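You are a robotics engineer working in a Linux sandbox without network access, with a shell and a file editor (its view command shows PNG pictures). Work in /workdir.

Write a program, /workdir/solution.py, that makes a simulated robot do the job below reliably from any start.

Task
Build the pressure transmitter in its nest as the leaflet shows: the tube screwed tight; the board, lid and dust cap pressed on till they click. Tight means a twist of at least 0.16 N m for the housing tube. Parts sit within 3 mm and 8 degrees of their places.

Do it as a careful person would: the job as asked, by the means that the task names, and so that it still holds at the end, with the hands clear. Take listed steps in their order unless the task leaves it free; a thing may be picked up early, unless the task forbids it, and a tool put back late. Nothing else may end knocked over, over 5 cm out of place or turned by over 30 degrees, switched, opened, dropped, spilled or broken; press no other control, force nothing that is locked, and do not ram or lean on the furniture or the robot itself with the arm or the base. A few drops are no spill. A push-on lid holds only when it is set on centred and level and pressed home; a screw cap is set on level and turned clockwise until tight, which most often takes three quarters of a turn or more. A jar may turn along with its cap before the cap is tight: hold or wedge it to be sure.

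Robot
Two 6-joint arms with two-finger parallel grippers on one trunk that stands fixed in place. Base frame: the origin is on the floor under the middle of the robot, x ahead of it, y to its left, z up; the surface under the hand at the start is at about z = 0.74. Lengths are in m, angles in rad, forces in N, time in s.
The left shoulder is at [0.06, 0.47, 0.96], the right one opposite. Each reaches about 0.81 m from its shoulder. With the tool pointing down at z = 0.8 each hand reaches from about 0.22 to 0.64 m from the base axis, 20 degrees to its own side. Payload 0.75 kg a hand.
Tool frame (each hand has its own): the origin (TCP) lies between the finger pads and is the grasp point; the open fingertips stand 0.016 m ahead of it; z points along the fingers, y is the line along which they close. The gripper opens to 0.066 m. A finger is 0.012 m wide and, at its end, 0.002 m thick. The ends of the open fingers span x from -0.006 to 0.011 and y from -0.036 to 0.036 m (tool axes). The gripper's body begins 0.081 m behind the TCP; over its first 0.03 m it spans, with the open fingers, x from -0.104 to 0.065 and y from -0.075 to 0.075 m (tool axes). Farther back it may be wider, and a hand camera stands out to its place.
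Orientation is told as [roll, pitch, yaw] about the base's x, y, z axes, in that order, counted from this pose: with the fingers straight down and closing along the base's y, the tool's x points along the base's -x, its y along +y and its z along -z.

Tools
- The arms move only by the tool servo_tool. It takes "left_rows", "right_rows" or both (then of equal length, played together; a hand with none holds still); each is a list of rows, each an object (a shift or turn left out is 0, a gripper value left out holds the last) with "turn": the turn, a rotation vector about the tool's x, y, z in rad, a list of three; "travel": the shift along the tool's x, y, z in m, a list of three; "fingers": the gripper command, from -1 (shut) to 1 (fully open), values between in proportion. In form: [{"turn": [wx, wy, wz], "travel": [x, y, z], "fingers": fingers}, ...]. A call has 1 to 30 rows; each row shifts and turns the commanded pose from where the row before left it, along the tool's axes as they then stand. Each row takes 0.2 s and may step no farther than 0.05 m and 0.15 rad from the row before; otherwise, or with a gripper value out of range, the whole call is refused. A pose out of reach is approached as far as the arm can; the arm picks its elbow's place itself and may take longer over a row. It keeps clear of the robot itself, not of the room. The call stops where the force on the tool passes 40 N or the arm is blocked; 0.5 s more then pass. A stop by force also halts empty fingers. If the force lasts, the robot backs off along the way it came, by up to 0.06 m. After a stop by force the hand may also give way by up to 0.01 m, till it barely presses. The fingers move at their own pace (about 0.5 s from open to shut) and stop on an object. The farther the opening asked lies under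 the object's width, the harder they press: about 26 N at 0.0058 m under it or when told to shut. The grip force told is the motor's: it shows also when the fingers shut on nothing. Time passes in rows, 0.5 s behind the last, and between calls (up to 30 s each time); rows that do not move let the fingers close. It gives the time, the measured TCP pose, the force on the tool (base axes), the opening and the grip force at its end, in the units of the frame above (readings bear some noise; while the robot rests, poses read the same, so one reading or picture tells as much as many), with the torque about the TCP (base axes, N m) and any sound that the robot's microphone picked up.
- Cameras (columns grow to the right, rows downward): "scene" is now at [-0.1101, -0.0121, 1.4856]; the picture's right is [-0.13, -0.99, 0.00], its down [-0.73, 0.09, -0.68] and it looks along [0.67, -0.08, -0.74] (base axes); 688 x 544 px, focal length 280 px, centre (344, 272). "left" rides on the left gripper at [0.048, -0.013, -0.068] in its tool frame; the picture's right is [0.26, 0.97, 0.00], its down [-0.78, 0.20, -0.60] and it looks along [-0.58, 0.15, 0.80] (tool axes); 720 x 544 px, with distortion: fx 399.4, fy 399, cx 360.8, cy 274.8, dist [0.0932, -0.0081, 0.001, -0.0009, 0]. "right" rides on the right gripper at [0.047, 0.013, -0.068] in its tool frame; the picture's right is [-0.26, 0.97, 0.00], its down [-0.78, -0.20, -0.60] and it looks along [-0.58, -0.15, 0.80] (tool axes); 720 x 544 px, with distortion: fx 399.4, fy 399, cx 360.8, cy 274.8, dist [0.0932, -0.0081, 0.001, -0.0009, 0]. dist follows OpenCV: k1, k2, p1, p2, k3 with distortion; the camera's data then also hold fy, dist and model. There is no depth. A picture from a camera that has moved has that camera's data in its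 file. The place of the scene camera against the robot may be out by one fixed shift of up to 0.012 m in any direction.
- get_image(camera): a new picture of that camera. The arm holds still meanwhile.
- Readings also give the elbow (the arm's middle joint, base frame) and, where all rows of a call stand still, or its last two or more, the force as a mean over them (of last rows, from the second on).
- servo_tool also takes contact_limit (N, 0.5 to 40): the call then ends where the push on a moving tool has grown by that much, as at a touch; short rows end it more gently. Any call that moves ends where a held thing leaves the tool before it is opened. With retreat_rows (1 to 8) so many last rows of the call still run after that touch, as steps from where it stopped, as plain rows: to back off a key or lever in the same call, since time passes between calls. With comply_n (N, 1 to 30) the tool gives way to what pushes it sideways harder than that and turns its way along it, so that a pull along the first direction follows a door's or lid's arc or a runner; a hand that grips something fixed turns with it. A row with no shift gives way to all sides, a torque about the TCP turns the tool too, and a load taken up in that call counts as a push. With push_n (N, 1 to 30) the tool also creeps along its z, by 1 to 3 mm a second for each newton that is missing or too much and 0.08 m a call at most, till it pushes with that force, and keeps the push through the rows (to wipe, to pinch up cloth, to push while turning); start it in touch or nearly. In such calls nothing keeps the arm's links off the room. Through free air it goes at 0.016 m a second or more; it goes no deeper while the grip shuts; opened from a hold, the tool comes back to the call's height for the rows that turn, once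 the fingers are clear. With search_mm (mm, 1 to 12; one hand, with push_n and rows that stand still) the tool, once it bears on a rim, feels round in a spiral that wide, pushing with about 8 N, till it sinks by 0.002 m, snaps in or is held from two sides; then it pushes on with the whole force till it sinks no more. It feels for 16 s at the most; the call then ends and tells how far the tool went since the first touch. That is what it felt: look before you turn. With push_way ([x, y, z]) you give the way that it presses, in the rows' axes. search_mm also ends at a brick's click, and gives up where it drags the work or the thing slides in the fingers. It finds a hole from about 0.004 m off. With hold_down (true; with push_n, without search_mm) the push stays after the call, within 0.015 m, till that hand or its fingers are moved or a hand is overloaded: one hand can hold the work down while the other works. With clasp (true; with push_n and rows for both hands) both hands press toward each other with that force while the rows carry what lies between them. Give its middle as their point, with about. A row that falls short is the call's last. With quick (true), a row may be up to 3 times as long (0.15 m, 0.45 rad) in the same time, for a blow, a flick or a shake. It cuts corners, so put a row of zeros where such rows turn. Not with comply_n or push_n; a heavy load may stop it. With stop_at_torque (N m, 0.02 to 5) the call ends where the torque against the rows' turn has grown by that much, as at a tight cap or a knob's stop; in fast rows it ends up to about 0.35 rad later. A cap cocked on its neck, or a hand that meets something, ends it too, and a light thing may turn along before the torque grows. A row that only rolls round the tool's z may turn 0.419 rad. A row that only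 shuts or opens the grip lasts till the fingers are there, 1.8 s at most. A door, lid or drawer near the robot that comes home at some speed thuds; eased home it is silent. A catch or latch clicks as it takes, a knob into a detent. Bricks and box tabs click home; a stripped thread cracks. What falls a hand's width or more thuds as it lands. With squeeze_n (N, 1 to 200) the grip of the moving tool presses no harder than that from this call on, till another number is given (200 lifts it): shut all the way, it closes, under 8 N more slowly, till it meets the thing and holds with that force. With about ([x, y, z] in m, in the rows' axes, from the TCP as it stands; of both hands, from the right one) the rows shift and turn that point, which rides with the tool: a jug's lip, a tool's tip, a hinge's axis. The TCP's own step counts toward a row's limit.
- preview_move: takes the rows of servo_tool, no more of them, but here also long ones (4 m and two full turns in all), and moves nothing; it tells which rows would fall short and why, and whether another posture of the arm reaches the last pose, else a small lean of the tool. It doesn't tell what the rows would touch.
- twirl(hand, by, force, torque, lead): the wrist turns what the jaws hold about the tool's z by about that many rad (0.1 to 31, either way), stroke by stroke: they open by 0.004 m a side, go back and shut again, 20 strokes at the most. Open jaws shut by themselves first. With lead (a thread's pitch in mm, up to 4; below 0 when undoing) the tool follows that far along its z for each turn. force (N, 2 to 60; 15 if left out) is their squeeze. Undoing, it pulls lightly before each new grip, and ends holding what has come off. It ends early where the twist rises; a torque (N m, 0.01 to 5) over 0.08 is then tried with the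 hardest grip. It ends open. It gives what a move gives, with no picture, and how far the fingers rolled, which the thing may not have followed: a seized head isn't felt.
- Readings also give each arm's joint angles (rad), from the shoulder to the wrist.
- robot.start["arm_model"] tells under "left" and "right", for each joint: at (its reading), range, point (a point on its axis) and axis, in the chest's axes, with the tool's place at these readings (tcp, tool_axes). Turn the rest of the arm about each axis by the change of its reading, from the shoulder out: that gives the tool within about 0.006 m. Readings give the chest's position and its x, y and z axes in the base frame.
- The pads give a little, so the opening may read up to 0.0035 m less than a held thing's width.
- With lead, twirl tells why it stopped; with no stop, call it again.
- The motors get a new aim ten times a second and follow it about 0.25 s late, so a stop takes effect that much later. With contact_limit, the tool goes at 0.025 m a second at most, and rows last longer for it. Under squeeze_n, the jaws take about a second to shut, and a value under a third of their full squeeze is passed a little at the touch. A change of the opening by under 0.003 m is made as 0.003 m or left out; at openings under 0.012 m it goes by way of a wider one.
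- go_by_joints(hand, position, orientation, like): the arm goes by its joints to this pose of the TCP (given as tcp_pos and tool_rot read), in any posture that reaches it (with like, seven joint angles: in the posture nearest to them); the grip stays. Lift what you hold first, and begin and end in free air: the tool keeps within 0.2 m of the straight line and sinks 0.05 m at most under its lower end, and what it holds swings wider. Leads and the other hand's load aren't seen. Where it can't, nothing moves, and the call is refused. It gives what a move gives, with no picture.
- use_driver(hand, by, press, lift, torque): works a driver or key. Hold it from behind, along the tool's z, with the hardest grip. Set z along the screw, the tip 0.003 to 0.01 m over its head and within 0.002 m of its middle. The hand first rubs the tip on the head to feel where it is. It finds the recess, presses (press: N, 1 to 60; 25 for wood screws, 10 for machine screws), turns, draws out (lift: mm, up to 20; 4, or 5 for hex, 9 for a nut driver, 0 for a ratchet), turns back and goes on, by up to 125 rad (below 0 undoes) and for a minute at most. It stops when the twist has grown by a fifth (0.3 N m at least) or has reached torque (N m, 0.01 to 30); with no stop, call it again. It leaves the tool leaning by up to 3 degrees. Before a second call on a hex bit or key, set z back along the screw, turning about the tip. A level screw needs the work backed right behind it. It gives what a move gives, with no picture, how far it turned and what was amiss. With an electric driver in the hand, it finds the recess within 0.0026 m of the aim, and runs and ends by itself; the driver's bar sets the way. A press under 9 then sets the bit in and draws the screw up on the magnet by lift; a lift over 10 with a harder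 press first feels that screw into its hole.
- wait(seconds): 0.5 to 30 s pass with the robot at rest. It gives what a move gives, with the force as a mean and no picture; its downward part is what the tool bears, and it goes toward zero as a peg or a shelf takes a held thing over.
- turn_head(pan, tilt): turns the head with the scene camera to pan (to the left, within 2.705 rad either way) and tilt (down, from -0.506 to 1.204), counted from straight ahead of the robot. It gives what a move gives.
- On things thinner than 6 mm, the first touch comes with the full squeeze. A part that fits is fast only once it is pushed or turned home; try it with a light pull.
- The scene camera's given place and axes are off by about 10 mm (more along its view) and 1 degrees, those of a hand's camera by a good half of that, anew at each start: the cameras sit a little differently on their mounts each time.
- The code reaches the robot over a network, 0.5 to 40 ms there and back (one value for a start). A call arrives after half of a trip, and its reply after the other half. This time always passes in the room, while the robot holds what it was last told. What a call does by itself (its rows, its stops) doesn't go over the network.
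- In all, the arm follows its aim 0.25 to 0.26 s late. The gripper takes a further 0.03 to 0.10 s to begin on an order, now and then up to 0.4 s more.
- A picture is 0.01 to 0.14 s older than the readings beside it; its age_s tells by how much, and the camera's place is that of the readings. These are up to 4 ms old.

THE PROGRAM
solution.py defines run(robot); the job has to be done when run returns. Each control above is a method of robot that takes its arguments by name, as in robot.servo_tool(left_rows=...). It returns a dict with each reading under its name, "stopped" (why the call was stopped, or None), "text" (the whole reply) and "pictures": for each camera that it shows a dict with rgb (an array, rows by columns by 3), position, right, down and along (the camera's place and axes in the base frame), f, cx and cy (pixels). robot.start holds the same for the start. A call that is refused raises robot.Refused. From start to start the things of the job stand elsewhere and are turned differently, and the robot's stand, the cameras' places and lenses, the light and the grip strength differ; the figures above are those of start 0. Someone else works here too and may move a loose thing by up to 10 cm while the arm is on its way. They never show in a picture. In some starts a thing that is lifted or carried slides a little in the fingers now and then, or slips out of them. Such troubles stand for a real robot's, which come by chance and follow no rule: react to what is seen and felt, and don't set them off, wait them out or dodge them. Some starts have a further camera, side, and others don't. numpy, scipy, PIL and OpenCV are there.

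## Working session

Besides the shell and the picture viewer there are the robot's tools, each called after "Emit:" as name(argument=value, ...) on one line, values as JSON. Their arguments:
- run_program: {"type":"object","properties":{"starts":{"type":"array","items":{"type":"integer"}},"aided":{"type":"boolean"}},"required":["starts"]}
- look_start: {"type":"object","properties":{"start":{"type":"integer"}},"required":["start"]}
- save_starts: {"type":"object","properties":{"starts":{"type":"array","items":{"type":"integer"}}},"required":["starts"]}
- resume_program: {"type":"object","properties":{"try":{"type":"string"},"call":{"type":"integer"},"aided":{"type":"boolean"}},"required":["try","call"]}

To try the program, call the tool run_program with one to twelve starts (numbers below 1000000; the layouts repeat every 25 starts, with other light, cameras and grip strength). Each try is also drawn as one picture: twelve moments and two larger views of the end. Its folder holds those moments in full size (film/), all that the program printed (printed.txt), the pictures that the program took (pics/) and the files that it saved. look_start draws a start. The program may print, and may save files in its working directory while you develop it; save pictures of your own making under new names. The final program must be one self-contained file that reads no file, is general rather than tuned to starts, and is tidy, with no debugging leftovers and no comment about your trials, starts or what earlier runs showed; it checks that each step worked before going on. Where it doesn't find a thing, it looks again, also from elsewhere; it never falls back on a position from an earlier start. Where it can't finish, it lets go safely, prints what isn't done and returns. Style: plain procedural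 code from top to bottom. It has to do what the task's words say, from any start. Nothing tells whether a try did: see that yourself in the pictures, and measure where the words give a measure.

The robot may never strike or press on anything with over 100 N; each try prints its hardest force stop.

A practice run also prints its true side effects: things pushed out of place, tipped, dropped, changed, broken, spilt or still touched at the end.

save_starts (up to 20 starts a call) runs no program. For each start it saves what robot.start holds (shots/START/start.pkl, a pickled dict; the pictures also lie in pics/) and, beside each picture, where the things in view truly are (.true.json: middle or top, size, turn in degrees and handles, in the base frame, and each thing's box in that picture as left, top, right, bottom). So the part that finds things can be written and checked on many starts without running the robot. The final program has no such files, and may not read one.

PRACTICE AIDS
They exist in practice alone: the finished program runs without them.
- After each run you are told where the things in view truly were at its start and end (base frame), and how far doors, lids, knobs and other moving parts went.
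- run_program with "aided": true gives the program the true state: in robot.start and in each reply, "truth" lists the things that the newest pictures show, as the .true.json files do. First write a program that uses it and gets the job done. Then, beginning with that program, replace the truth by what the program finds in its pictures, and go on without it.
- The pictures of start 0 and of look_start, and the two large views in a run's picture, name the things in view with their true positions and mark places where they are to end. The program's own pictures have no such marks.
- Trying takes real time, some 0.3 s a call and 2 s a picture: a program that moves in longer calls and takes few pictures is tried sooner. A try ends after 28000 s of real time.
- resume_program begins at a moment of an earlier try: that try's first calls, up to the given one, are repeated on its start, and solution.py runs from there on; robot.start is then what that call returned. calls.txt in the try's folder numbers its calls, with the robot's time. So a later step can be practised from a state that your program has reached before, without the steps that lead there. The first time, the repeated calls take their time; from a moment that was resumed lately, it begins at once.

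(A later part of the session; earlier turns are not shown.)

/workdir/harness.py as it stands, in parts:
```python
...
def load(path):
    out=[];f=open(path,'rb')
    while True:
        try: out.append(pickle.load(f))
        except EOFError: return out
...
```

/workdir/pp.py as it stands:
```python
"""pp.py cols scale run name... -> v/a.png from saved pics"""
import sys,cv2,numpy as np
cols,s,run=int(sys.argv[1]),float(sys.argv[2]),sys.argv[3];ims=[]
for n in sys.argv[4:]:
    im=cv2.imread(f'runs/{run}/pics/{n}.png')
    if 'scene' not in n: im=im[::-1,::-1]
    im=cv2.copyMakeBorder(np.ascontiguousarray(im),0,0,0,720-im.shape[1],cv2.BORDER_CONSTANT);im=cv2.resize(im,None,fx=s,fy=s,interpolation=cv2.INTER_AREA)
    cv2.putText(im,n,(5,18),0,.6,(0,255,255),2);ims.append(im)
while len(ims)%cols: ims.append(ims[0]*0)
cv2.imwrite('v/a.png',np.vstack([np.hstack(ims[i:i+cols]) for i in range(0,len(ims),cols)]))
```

Emit:
run_program(starts=[232,233,234,235,236,237,238,239,240,241,242,243])

```text
start 232: the program ran to its end; ended at 1209 s after 773 calls; force stops 0; side effects: none; picture: runs/096_start232/film.png
truly, at the start (base frame, m): pressure port middle [0.615, 0.15, 0.766], turned -97.0 degrees; sealing gasket middle [0.428, 0.161, 0.772], turned -119.0 degrees; measuring cell middle [0.417, 0.324, 0.747], turned -4.0 degrees; board carrier middle [0.52, 0.343, 0.752], turned -170.0 degrees; circuit board middle [0.411, 0.13, 0.781], turned -119.0 degrees; housing tube middle [0.601, -0.031, 0.761], turned 73.0 degrees; connector lid middle [0.515, -0.127, 0.754], turned -12.0 degrees; dust cap middle [0.31, -0.178, 0.748], turned 73.0 degrees; parts holder middle [0.433, 0.169, 0.757], turned -119.0 degrees
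truly, at the end (base frame, m): pressure port middle [0.5, 0.0, 0.777], turned -151.0 degrees; housing tube middle [0.5, 0.0, 0.825], turned 173.0 degrees; connector lid middle [0.5, 0.0, 0.873], turned 2.0 degrees; dust cap middle [0.5, 0.0, 0.883], turned 120.0 degrees; parts holder middle [0.433, 0.169, 0.757], turned -119.0 degrees
The transmitter is built.

start 233: the program ran to its end; ended at 1301 s after 814 calls; force stops 0; side effects: none; picture: runs/096_start233/film.png
truly, at the start (base frame, m): pressure port middle [0.251, 0.208, 0.764], turned 75.0 degrees; sealing gasket middle [0.379, 0.185, 0.772], turned -64.0 degrees; measuring cell middle [0.341, 0.02, 0.747], turned 51.0 degrees; board carrier middle [0.338, 0.33, 0.752], turned -67.0 degrees; circuit board middle [0.394, 0.153, 0.781], turned -64.0 degrees; housing tube middle [0.541, -0.104, 0.761], turned -55.0 degrees; connector lid middle [0.534, 0.01, 0.754], turned -133.0 degrees; dust cap middle [0.497, -0.197, 0.748], turned -172.0 degrees; parts holder middle [0.374, 0.194, 0.757], turned -64.0 degrees; transmitter leaflet middle [0.738, 0.064, 0.873], turned -81.0 degrees
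truly, at the end (base frame, m): pressure port middle [0.45, 0.0, 0.777], turned -151.0 degrees; housing tube middle [0.45, 0.0, 0.825], turned 164.0 degrees; connector lid middle [0.45, 0.0, 0.873], turned -135.0 degrees; dust cap middle [0.45, 0.0, 0.883], turned -161.0 degrees; parts holder middle [0.375, 0.193, 0.757], turned -64.0 degrees
The transmitter is built.

start 234: the program ran to its end; ended at 1184 s after 759 calls; force stops 0; side effects: none; picture: runs/096_start234/film.png
truly, at the start (base frame, m): pressure port middle [0.336, 0.283, 0.766], turned -59.0 degrees; sealing gasket middle [0.568, 0.359, 0.772], turned -61.0 degrees; measuring cell middle [0.603, 0.215, 0.747], turned 21.0 degrees; board carrier middle [0.459, 0.285, 0.752], turned 70.0 degrees; circuit board middle [0.584, 0.328, 0.781], turned -61.0 degrees; housing tube middle [0.492, 0.098, 0.761], turned 76.0 degrees; connector lid middle [0.487, -0.058, 0.754], turned 129.0 degrees; dust cap middle [0.449, -0.116, 0.748], turned 134.0 degrees; parts holder middle [0.563, 0.368, 0.757], turned -61.0 degrees
truly, at the end (base frame, m): pressure port middle [0.5, 0.2, 0.777], turned -31.0 degrees; housing tube middle [0.5, 0.2, 0.825], turned 85.0 degrees; connector lid middle [0.5, 0.2, 0.873], turned 143.0 degrees; dust cap middle [0.5, 0.2, 0.883], turned 177.0 degrees; parts holder middle [0.564, 0.367, 0.757], turned -60.0 degrees
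The transmitter is built.

start 235: the program ran to its end; ended at 1017 s after 649 calls; force stops 0; side effects: none; picture: runs/096_start235/film.png
truly, at the start (base frame, m): pressure port middle [0.56, 0.168, 0.766], turned -15.0 degrees; sealing gasket middle [0.471, 0.292, 0.772], turned -66.0 degrees; measuring cell middle [0.376, 0.083, 0.747], turned -26.0 degrees; board carrier middle [0.586, 0.069, 0.752], turned 56.0 degrees; circuit board middle [0.486, 0.26, 0.781], turned -66.0 degrees; housing tube middle [0.587, -0.164, 0.761], turned -130.0 degrees; connector lid middle [0.361, 0.144, 0.754], turned -175.0 degrees; dust cap middle [0.355, -0.178, 0.748], turned -100.0 degrees; parts holder middle [0.467, 0.301, 0.757], turned -66.0 degrees
truly, at the end (base frame, m): pressure port middle [0.5, 0.1, 0.777], turned -31.0 degrees; housing tube middle [0.5, 0.1, 0.825], turned -136.0 degrees; connector lid middle [0.5, 0.1, 0.873], turned -174.0 degrees; dust cap middle [0.5, 0.1, 0.883], turned -99.0 degrees; parts holder middle [0.466, 0.302, 0.757], turned -66.0 degrees
The transmitter is built.

start 236: the program ran to its end; ended at 1141 s after 701 calls; force stops 0; side effects: none; picture: runs/096_start236/film.png
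truly, at the start (base frame, m): pressure port middle [0.565, 0.261, 0.766], turned 16.0 degrees; measuring cell middle [0.442, 0.204, 0.747], turned 30.0 degrees; board carrier middle [0.529, 0.105, 0.752], turned 68.0 degrees; circuit board middle [0.362, 0.081, 0.781], turned -72.0 degrees; housing tube middle [0.368, -0.139, 0.761], turned 114.0 degrees; connector lid middle [0.39, -0.033, 0.754], turned -28.0 degrees; dust cap middle [0.578, -0.101, 0.748], turned 148.0 degrees; parts holder middle [0.348, 0.124, 0.757], turned -72.0 degrees; transmitter leaflet middle [0.733, 0.125, 0.873], turned -86.0 degrees
truly, at the end (base frame, m): pressure port middle [0.45, 0.05, 0.777], turned -151.0 degrees; housing tube middle [0.45, 0.05, 0.825], turned -161.0 degrees; connector lid middle [0.45, 0.05, 0.873], turned -42.0 degrees; dust cap middle [0.45, 0.05, 0.883], turned 163.0 degrees; parts holder middle [0.349, 0.124, 0.757], turned -71.0 degrees
The transmitter is built.

start 237: the program ran to its end; ended at 1123 s after 715 calls; force stops 0; side effects: none; picture: runs/096_start237/film.png
truly, at the start (base frame, m): pressure port middle [0.417, 0.297, 0.766], turned -45.0 degrees; measuring cell middle [0.483, 0.112, 0.747], turned 26.0 degrees; board carrier middle [0.421, -0.19, 0.752], turned -162.0 degrees; circuit board middle [0.332, 0.101, 0.781], turned -64.0 degrees; housing tube middle [0.666, -0.276, 0.761], turned 104.0 degrees; connector lid middle [0.58, -0.286, 0.754], turned -162.0 degrees; dust cap middle [0.42, -0.354, 0.748], turned 93.0 degrees; parts holder middle [0.312, 0.142, 0.757], turned -64.0 degrees; transmitter leaflet middle [0.707, 0.033, 0.873], turned -107.0 degrees; brass bush middle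 [0.725, 0.428, 0.755], turned 180.0 degrees; brass bush middle [0.726, 0.47, 0.755], turned 180.0 degrees; brass bush middle [0.725, 0.51, 0.755], turned 180.0 degrees
truly, at the end (base frame, m): pressure port middle [0.45, -0.05, 0.777], turned 148.0 degrees; housing tube middle [0.45, -0.05, 0.825], turned 138.0 degrees; connector lid middle [0.45, -0.05, 0.873], turned -132.0 degrees; dust cap middle [0.45, -0.05, 0.883], turned 152.0 degrees; parts holder middle [0.312, 0.142, 0.757], turned -64.0 degrees
The transmitter is built.

start 238: the program ran to its end; ended at 1070 s after 696 calls; force stops 0; side effects: none; picture: runs/096_start238/film.png
truly, at the start (base frame, m): pressure port middle [0.463, -0.098, 0.766], turned 123.0 degrees; sealing gasket middle [0.512, 0.23, 0.772], turned -113.0 degrees; measuring cell middle [0.543, 0.109, 0.747], turned -2.0 degrees; board carrier middle [0.422, 0.131, 0.752], turned 180.0 degrees; circuit board middle [0.498, 0.198, 0.781], turned -113.0 degrees; housing tube middle [0.372, -0.063, 0.761], turned 108.0 degrees; connector lid middle [0.588, -0.16, 0.754], turned 118.0 degrees; dust cap middle [0.592, -0.021, 0.748], turned -72.0 degrees; parts holder middle [0.516, 0.24, 0.757], turned -113.0 degrees
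truly, at the end (base frame, m): pressure port middle [0.45, 0.0, 0.777], turned 149.0 degrees; housing tube middle [0.45, 0.0, 0.825], turned 179.0 degrees; connector lid middle [0.45, 0.0, 0.873], turned 102.0 degrees; dust cap middle [0.45, 0.0, 0.883], turned -70.0 degrees; parts holder middle [0.516, 0.239, 0.757], turned -113.0 degrees
The transmitter is built.

start 239: the program ran to its end; ended at 1199 s after 770 calls; force stops 0; side effects: none; picture: runs/096_start239/film.png
truly, at the start (base frame, m): pressure port middle [0.397, 0.067, 0.766], turned -92.0 degrees; sealing gasket middle [0.372, 0.184, 0.772], turned -99.0 degrees; measuring cell middle [0.452, -0.026, 0.747], turned -76.0 degrees; board carrier middle [0.611, -0.027, 0.752], turned 113.0 degrees; circuit board middle [0.367, 0.149, 0.781], turned -99.0 degrees; housing tube middle [0.621, 0.072, 0.761], turned -22.0 degrees; connector lid middle [0.374, -0.143, 0.754], turned -95.0 degrees; dust cap middle [0.506, 0.178, 0.748], turned -68.0 degrees; parts holder middle [0.374, 0.194, 0.757], turned -99.0 degrees
truly, at the end (base frame, m): pressure port middle [0.5, 0.05, 0.777], turned -91.0 degrees; housing tube middle [0.5, 0.05, 0.825], turned -137.0 degrees; connector lid middle [0.5, 0.05, 0.873], turned -80.0 degrees; dust cap middle [0.5, 0.05, 0.883], turned -85.0 degrees; parts holder middle [0.374, 0.193, 0.757], turned -99.0 degrees
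The transmitter is built.

start 240: the program ran to its end; ended at 1079 s after 709 calls; force stops 0; side effects: none; picture: runs/096_start240/film.png
truly, at the start (base frame, m): pressure port middle [0.489, 0.321, 0.766], turned 135.0 degrees; measuring cell middle [0.518, 0.108, 0.747], turned -119.0 degrees; board carrier middle [0.515, -0.118, 0.752], turned 88.0 degrees; circuit board middle [0.367, 0.164, 0.781], turned -88.0 degrees; housing tube middle [0.411, -0.291, 0.761], turned 136.0 degrees; connector lid middle [0.494, 0.183, 0.754], turned 149.0 degrees; dust cap middle [0.431, -0.18, 0.748], turned -2.0 degrees; parts holder middle [0.366, 0.209, 0.757], turned -88.0 degrees; brass bush middle [0.725, 0.478, 0.755], turned 180.0 degrees; brass bush middle [0.726, 0.52, 0.755], turned 180.0 degrees; transmitter leaflet middle [0.747, -0.053, 0.873], turned -84.0 degrees; brass bush middle [0.725, 0.56, 0.755], turned 180.0 degrees
truly, at the end (base frame, m): pressure port middle [0.45, 0.0, 0.777], turned 89.0 degrees; housing tube middle [0.45, 0.0, 0.825], turned -69.0 degrees; connector lid middle [0.45, 0.0, 0.873], turned 134.0 degrees; dust cap middle [0.45, 0.0, 0.883], turned -1.0 degrees; parts holder middle [0.366, 0.209, 0.757], turned -88.0 degrees
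The transmitter is built.

start 241: the program ran to its end; ended at 1238 s after 772 calls; force stops 0; side effects: none; picture: runs/096_start241/film.png
truly, at the start (base frame, m): pressure port middle [0.571, -0.173, 0.766], turned -157.0 degrees; sealing gasket middle [0.354, 0.075, 0.772], turned -83.0 degrees; measuring cell middle [0.57, 0.122, 0.747], turned 149.0 degrees; board carrier middle [0.454, 0.102, 0.752], turned -54.0 degrees; circuit board middle [0.359, 0.04, 0.781], turned -83.0 degrees; housing tube middle [0.606, -0.301, 0.761], turned 165.0 degrees; connector lid middle [0.356, -0.185, 0.754], turned -57.0 degrees; dust cap middle [0.344, -0.066, 0.748], turned -40.0 degrees; parts holder middle [0.353, 0.085, 0.757], turned -83.0 degrees; transmitter leaflet middle [0.749, -0.009, 0.873], turned -97.0 degrees
truly, at the end (base frame, m): pressure port middle [0.45, -0.1, 0.777], turned 28.0 degrees; housing tube middle [0.45, -0.1, 0.825], turned 148.0 degrees; connector lid middle [0.45, -0.1, 0.873], turned -57.0 degrees; dust cap middle [0.45, -0.1, 0.883], turned -57.0 degrees; parts holder middle [0.353, 0.085, 0.757], turned -83.0 degrees
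The transmitter is built.

start 242: the program ran to its end; ended at 1171 s after 743 calls; force stops 0; side effects: none; picture: runs/096_start242/film.png
truly, at the start (base frame, m): pressure port middle [0.361, 0.093, 0.766], turned 148.0 degrees; sealing gasket middle [0.436, 0.138, 0.772], turned -90.0 degrees; measuring cell middle [0.351, -0.153, 0.747], turned -167.0 degrees; board carrier middle [0.371, 0.018, 0.752], turned -91.0 degrees; circuit board middle [0.436, 0.103, 0.781], turned -90.0 degrees; housing tube middle [0.508, -0.144, 0.761], turned -146.0 degrees; connector lid middle [0.467, -0.243, 0.754], turned 19.0 degrees; dust cap middle [0.53, -0.042, 0.748], turned 138.0 degrees; parts holder middle [0.436, 0.148, 0.757], turned -90.0 degrees; transmitter leaflet middle [0.704, -0.1, 0.873], turned -91.0 degrees
truly, at the end (base frame, m): pressure port middle [0.45, -0.05, 0.777], turned 148.0 degrees; housing tube middle [0.45, -0.05, 0.825], turned -23.0 degrees; connector lid middle [0.45, -0.05, 0.873], turned 34.0 degrees; dust cap middle [0.45, -0.05, 0.883], turned 122.0 degrees; parts holder middle [0.435, 0.149, 0.757], turned -90.0 degrees
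The transmitter is built.

start 243: the program ran to its end; ended at 1089 s after 699 calls; force stops 0; side effects: none; picture: runs/096_start243/film.png
truly, at the start (base frame, m): pressure port middle [0.358, 0.097, 0.766], turned -75.0 degrees; sealing gasket middle [0.575, 0.107, 0.772], turned -83.0 degrees; measuring cell middle [0.489, -0.234, 0.747], turned 164.0 degrees; board carrier middle [0.482, 0.163, 0.752], turned 139.0 degrees; circuit board middle [0.58, 0.072, 0.781], turned -83.0 degrees; housing tube middle [0.554, -0.027, 0.761], turned 24.0 degrees; connector lid middle [0.502, -0.167, 0.754], turned -40.0 degrees; parts holder middle [0.574, 0.117, 0.757], turned -83.0 degrees
truly, at the end (base frame, m): pressure port middle [0.45, -0.05, 0.777], turned 88.0 degrees; housing tube middle [0.45, -0.05, 0.825], turned -179.0 degrees; connector lid middle [0.45, -0.05, 0.873], turned -25.0 degrees; dust cap middle [0.45, -0.05, 0.883], turned 120.0 degrees
The transmitter is built.
```

```bash
cd /workdir && md5sum solution.py runs/096_start243/solution.py && cat > t65.py <<'E'
import glob,cv2,json,numpy as np
rows=[]
for s in range(232,244):
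    fs=sorted(glob.glob(f'runs/096_start{s}/pics/*_scene.png'),key=lambda f:int(f.split('/')[-1].split('_')[0]))[4:]
    ims=[]
    for f in fs:
        j=json.load(open(f[:-3]+'json'));im=cv2.imread(f)
        X,Y=np.meshgrid(np.linspace(.72,.2,116),np.linspace(.42,-.42,186),indexing='ij')
        P=np.stack([X,Y,X*0+.75],-1)-j['position'];z=P@j['along']
        m=cv2.remap(im,(j['cx']+j['f']*(P@j['right'])/z).astype('f'),(j['cy']+j['f']*(P@j['down'])/z).astype('f'),cv2.INTER_CUBIC)
        cv2.putText(m,f"{s}:{f.split('/')[-1][:-10]}",(2,112),0,.35,(0,255,255),1);ims.append(m)
    print(s,len(ims));rows.append(ims)
n=max(map(len,rows))
cv2.imwrite('v/a.png',np.vstack([np.hstack(r+[r[0]*0]*(n-len(r))) for r in rows]))
E
python3 t65.py
```

```text
13ec55c92c7b64cf022d3bb11c5e1568  solution.py
13ec55c92c7b64cf022d3bb11c5e1568  runs/096_start243/solution.py
232 9
233 11
234 9
235 8
236 11
237 10
238 8
239 9
240 8
241 12
242 10
243 10
```

View /workdir/v/a.png

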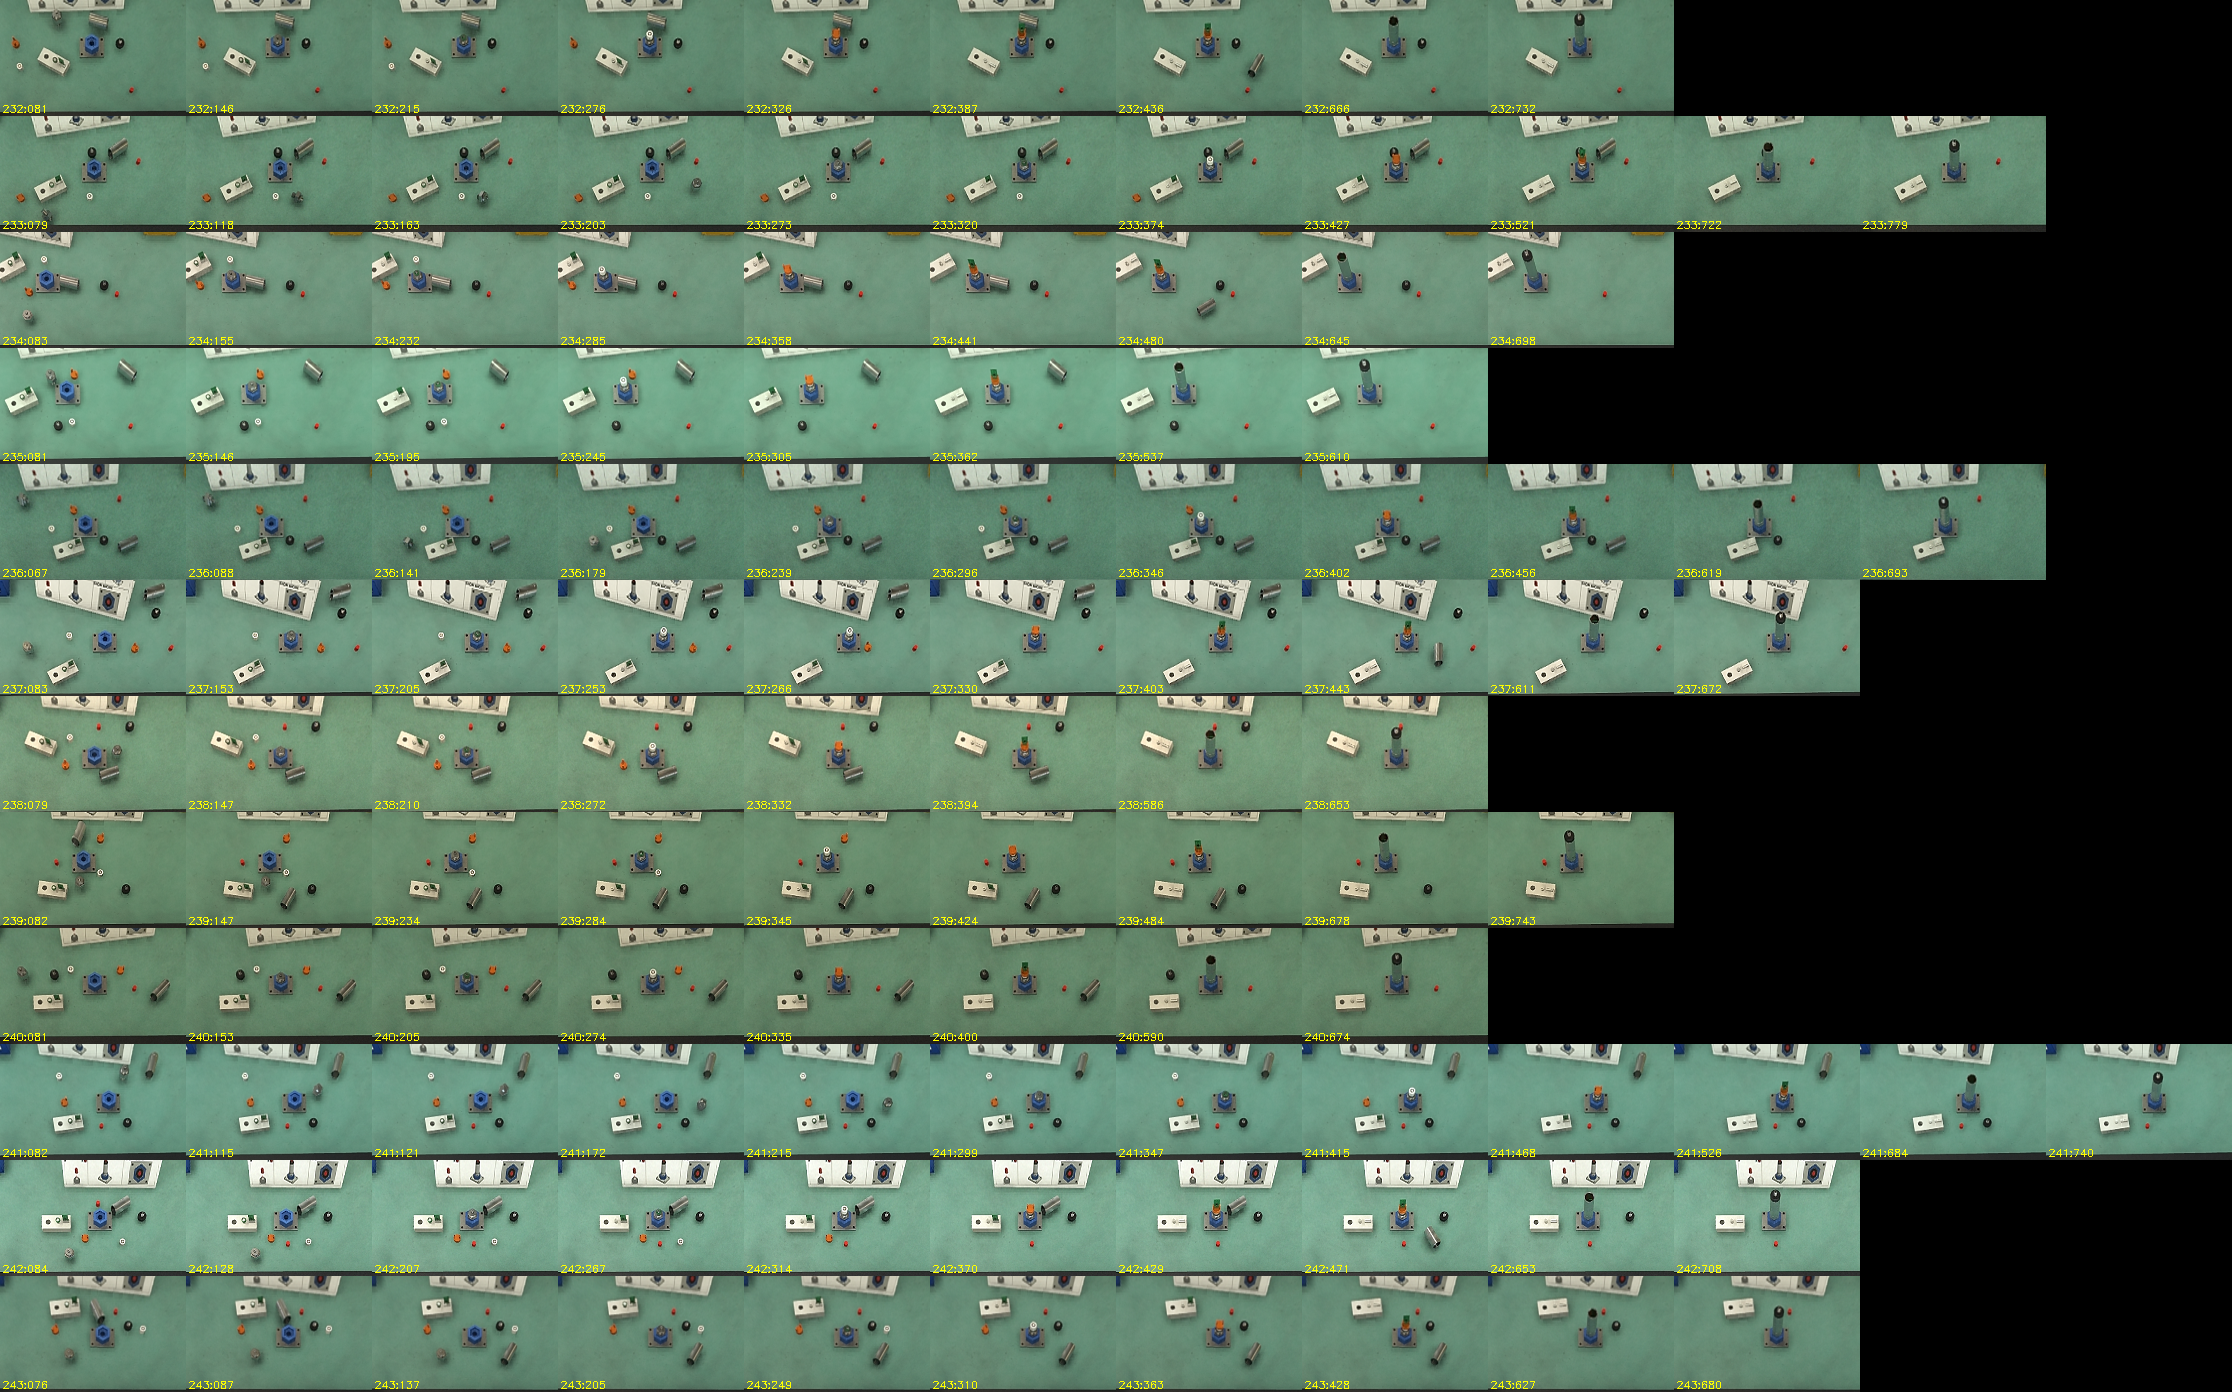

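```bash
cd /workdir && cat > t66.py <<'E'
import glob,cv2,numpy as np
rows=[]
for s,lo,hi in ((236,44,69),(237,253,268),(241,82,119),(243,76,90)):
    fs=[f for f in sorted(glob.glob(f'runs/096_start{s}/pics/*.png')) if lo<=int(f.split('/')[-1][:3])<=hi];ims=[]
    print(s,[f.split('/')[-1][:-4] for f in fs])
    for f in fs[:6]:
        im=cv2.imread(f);im=im[120:330,200:478] if 'scene' in f else im[::-1,::-1]
        im=cv2.resize(im,(360,272));cv2.putText(im,f"{s}:{f.split('/')[-1][:-4]}",(4,16),0,.5,(0,255,255),1);ims.append(im)
    rows.append(np.hstack(ims+[ims[0]*0]*(6-len(ims))))
cv2.imwrite('v/a.png',np.vstack(rows))
E
python3 t66.py; sed -n '62,100p' runs/096_start241/calls.txt | tr '\n' ';'
```

```text
236 ['044_right', '046_right', '049_right', '052_right', '056_scene', '057_scene', '060_left', '063_left', '067_scene', '069_left']
237 ['253_scene', '256_right', '258_right', '262_right', '266_scene']
241 ['082_scene', '085_right', '088_right', '111_right', '115_scene', '117_right']
243 ['076_scene', '078_right', '081_right', '083_right', '087_scene']
62 160.9 s servo_tool;63 160.9 s get_image;64 167.6 s servo_tool;65 168.3 s go_by_joints;66 168.3 s get_image;67 170.7 s servo_tool;68 176.6 s servo_tool;69 176.6 s get_image;70 178.7 s servo_tool;71 178.7 s get_image;72 180.0 s servo_tool;73 180.9 s servo_tool;74 181.8 s servo_tool;75 182.8 s servo_tool;76 183.7 s servo_tool;77 184.6 s servo_tool;78 185.5 s servo_tool;79 186.7 s servo_tool;80 189.0 s servo_tool;81 189.9 s servo_tool;82 190.8 s servo_tool;83 192.0 s servo_tool;84 193.6 s servo_tool;85 196.1 s servo_tool;86 198.3 s servo_tool;87 199.2 s servo_tool;88 201.9 s servo_tool;89 203.3 s servo_tool;90 204.0 s go_by_joints;91 209.4 s servo_tool;92 209.4 s get_image;93 220.6 s servo_tool;94 221.3 s go_by_joints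;95 221.3 s get_image;96 226.0 s servo_tool;97 226.1 s get_image;98 237.0 s servo_tool;99 237.7 s go_by_joints;100 237.7 s get_image;
```

View /workdir/v/a.png

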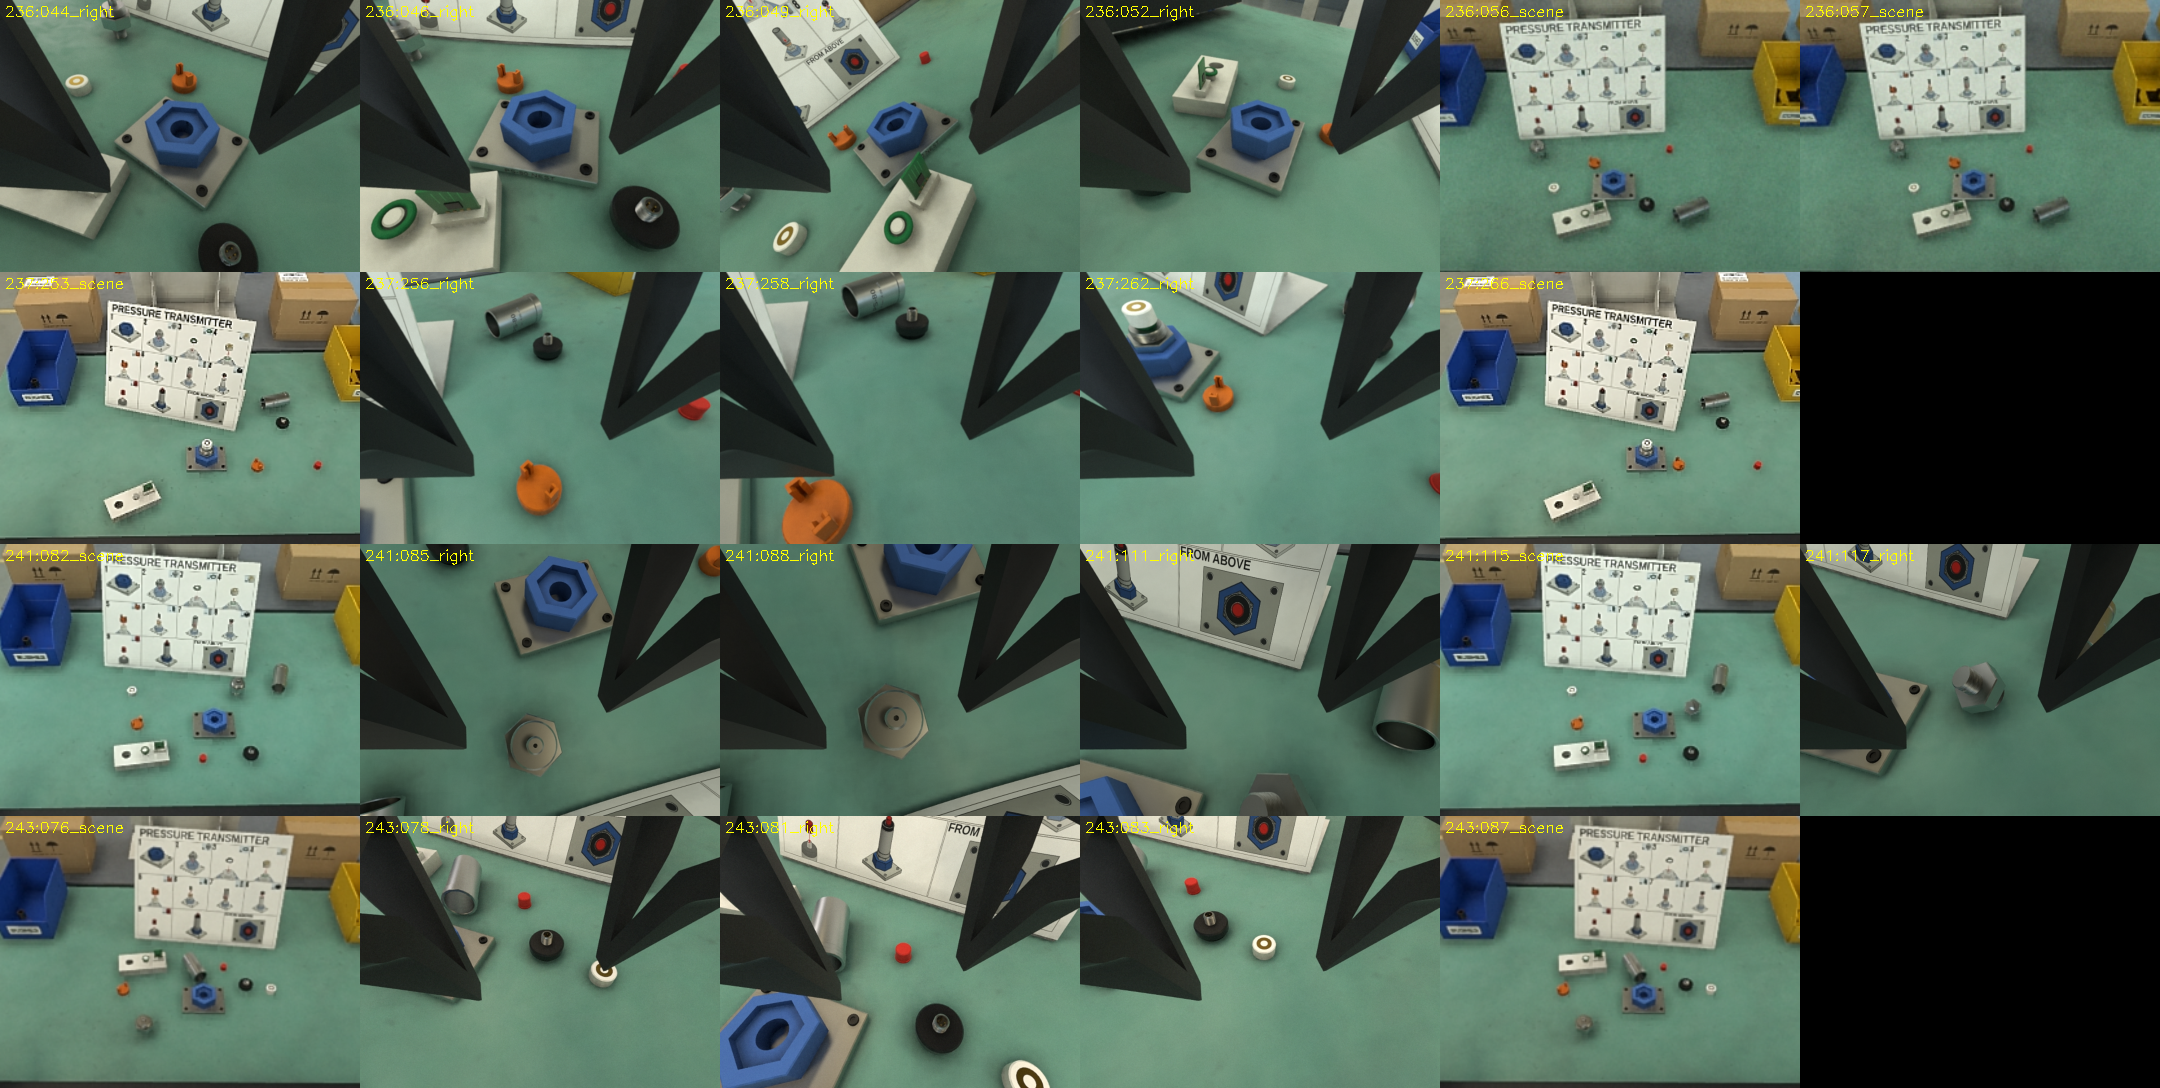

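View /workdir/runs/096_start241/film.png

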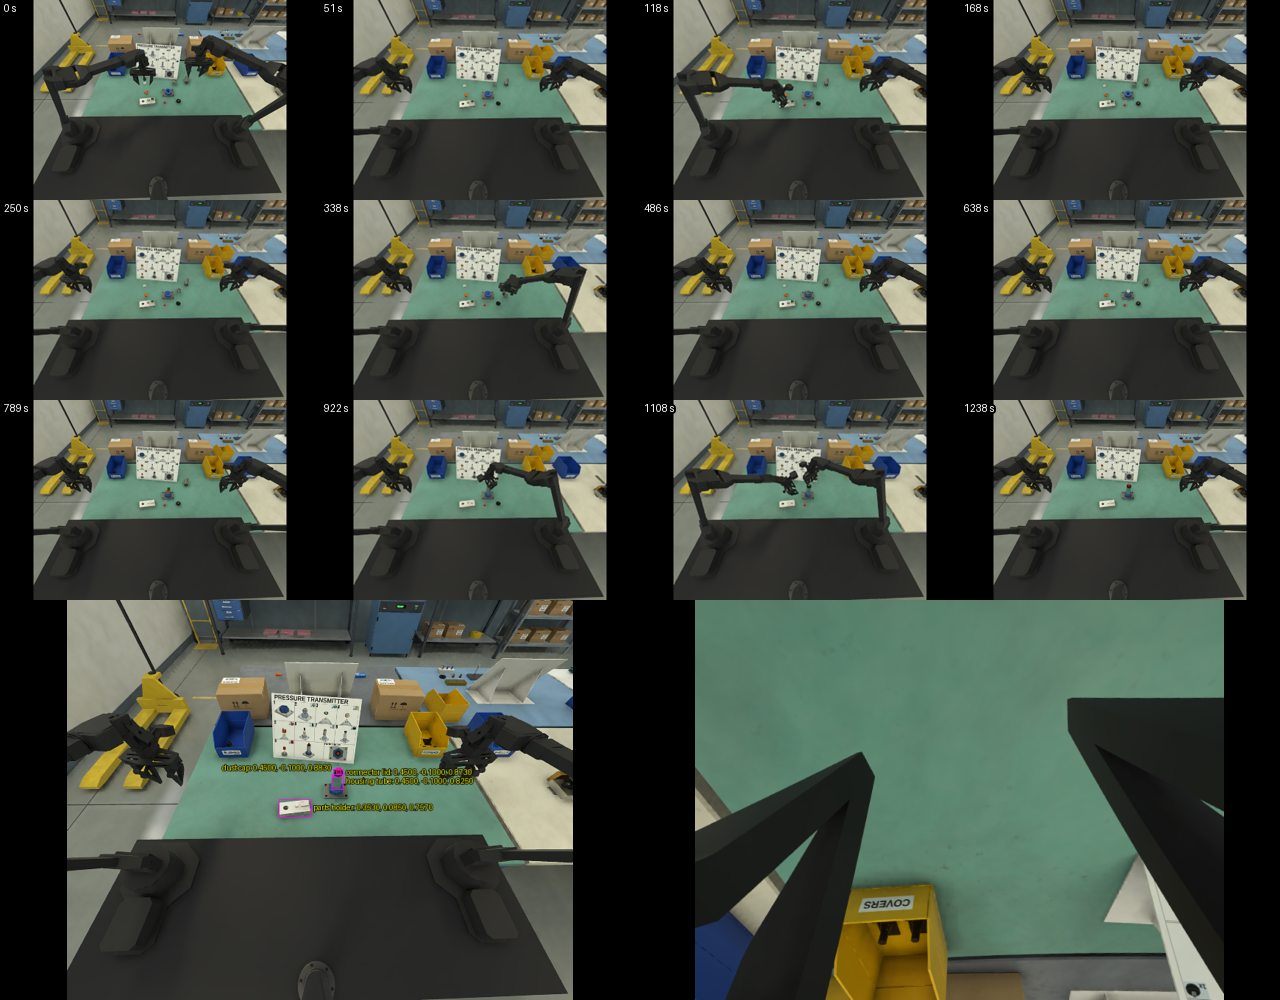

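```bash
cd /workdir && python3 pp.py 2 0.8 096_start236 057_scene 060_left 063_left 069_left; md5sum solution.py fallback_096.py
```

```text
13ec55c92c7b64cf022d3bb11c5e1568  solution.py
13ec55c92c7b64cf022d3bb11c5e1568  fallback_096.py
```

View /workdir/v/a.png

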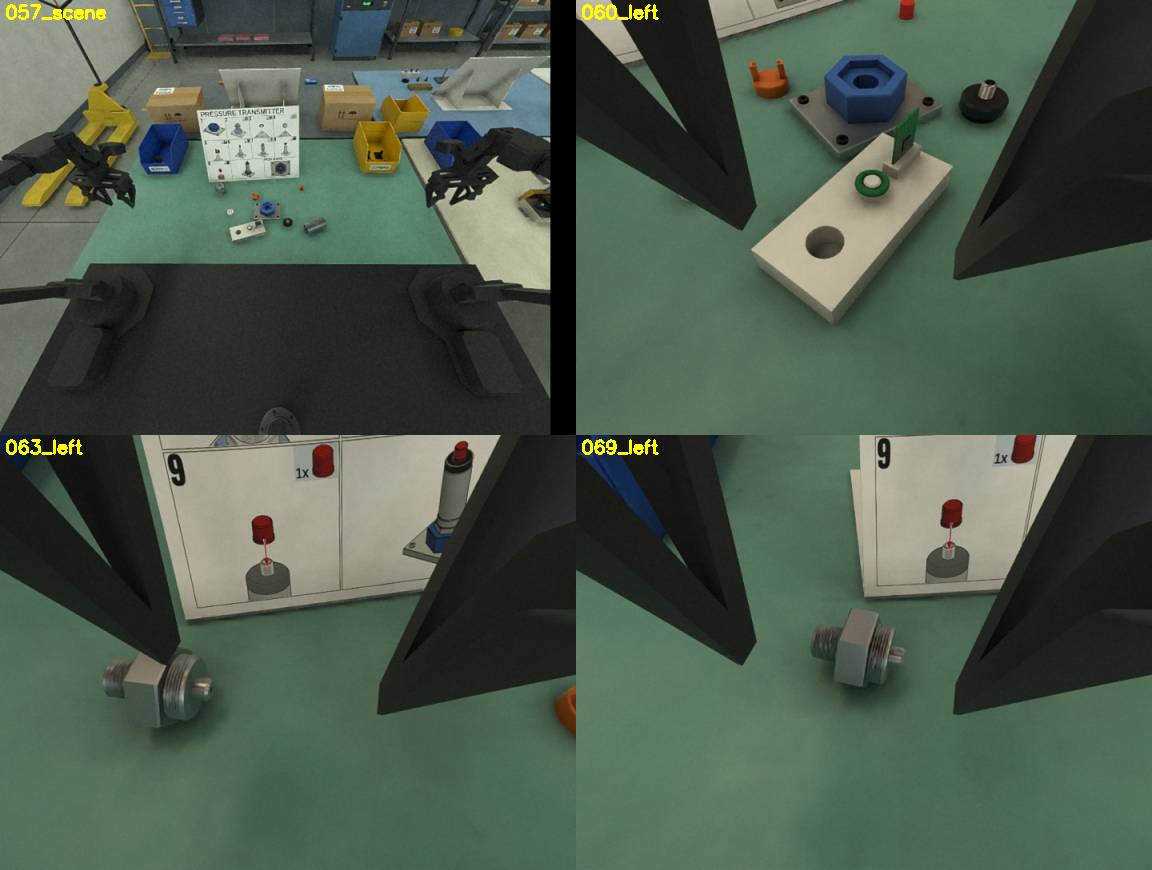

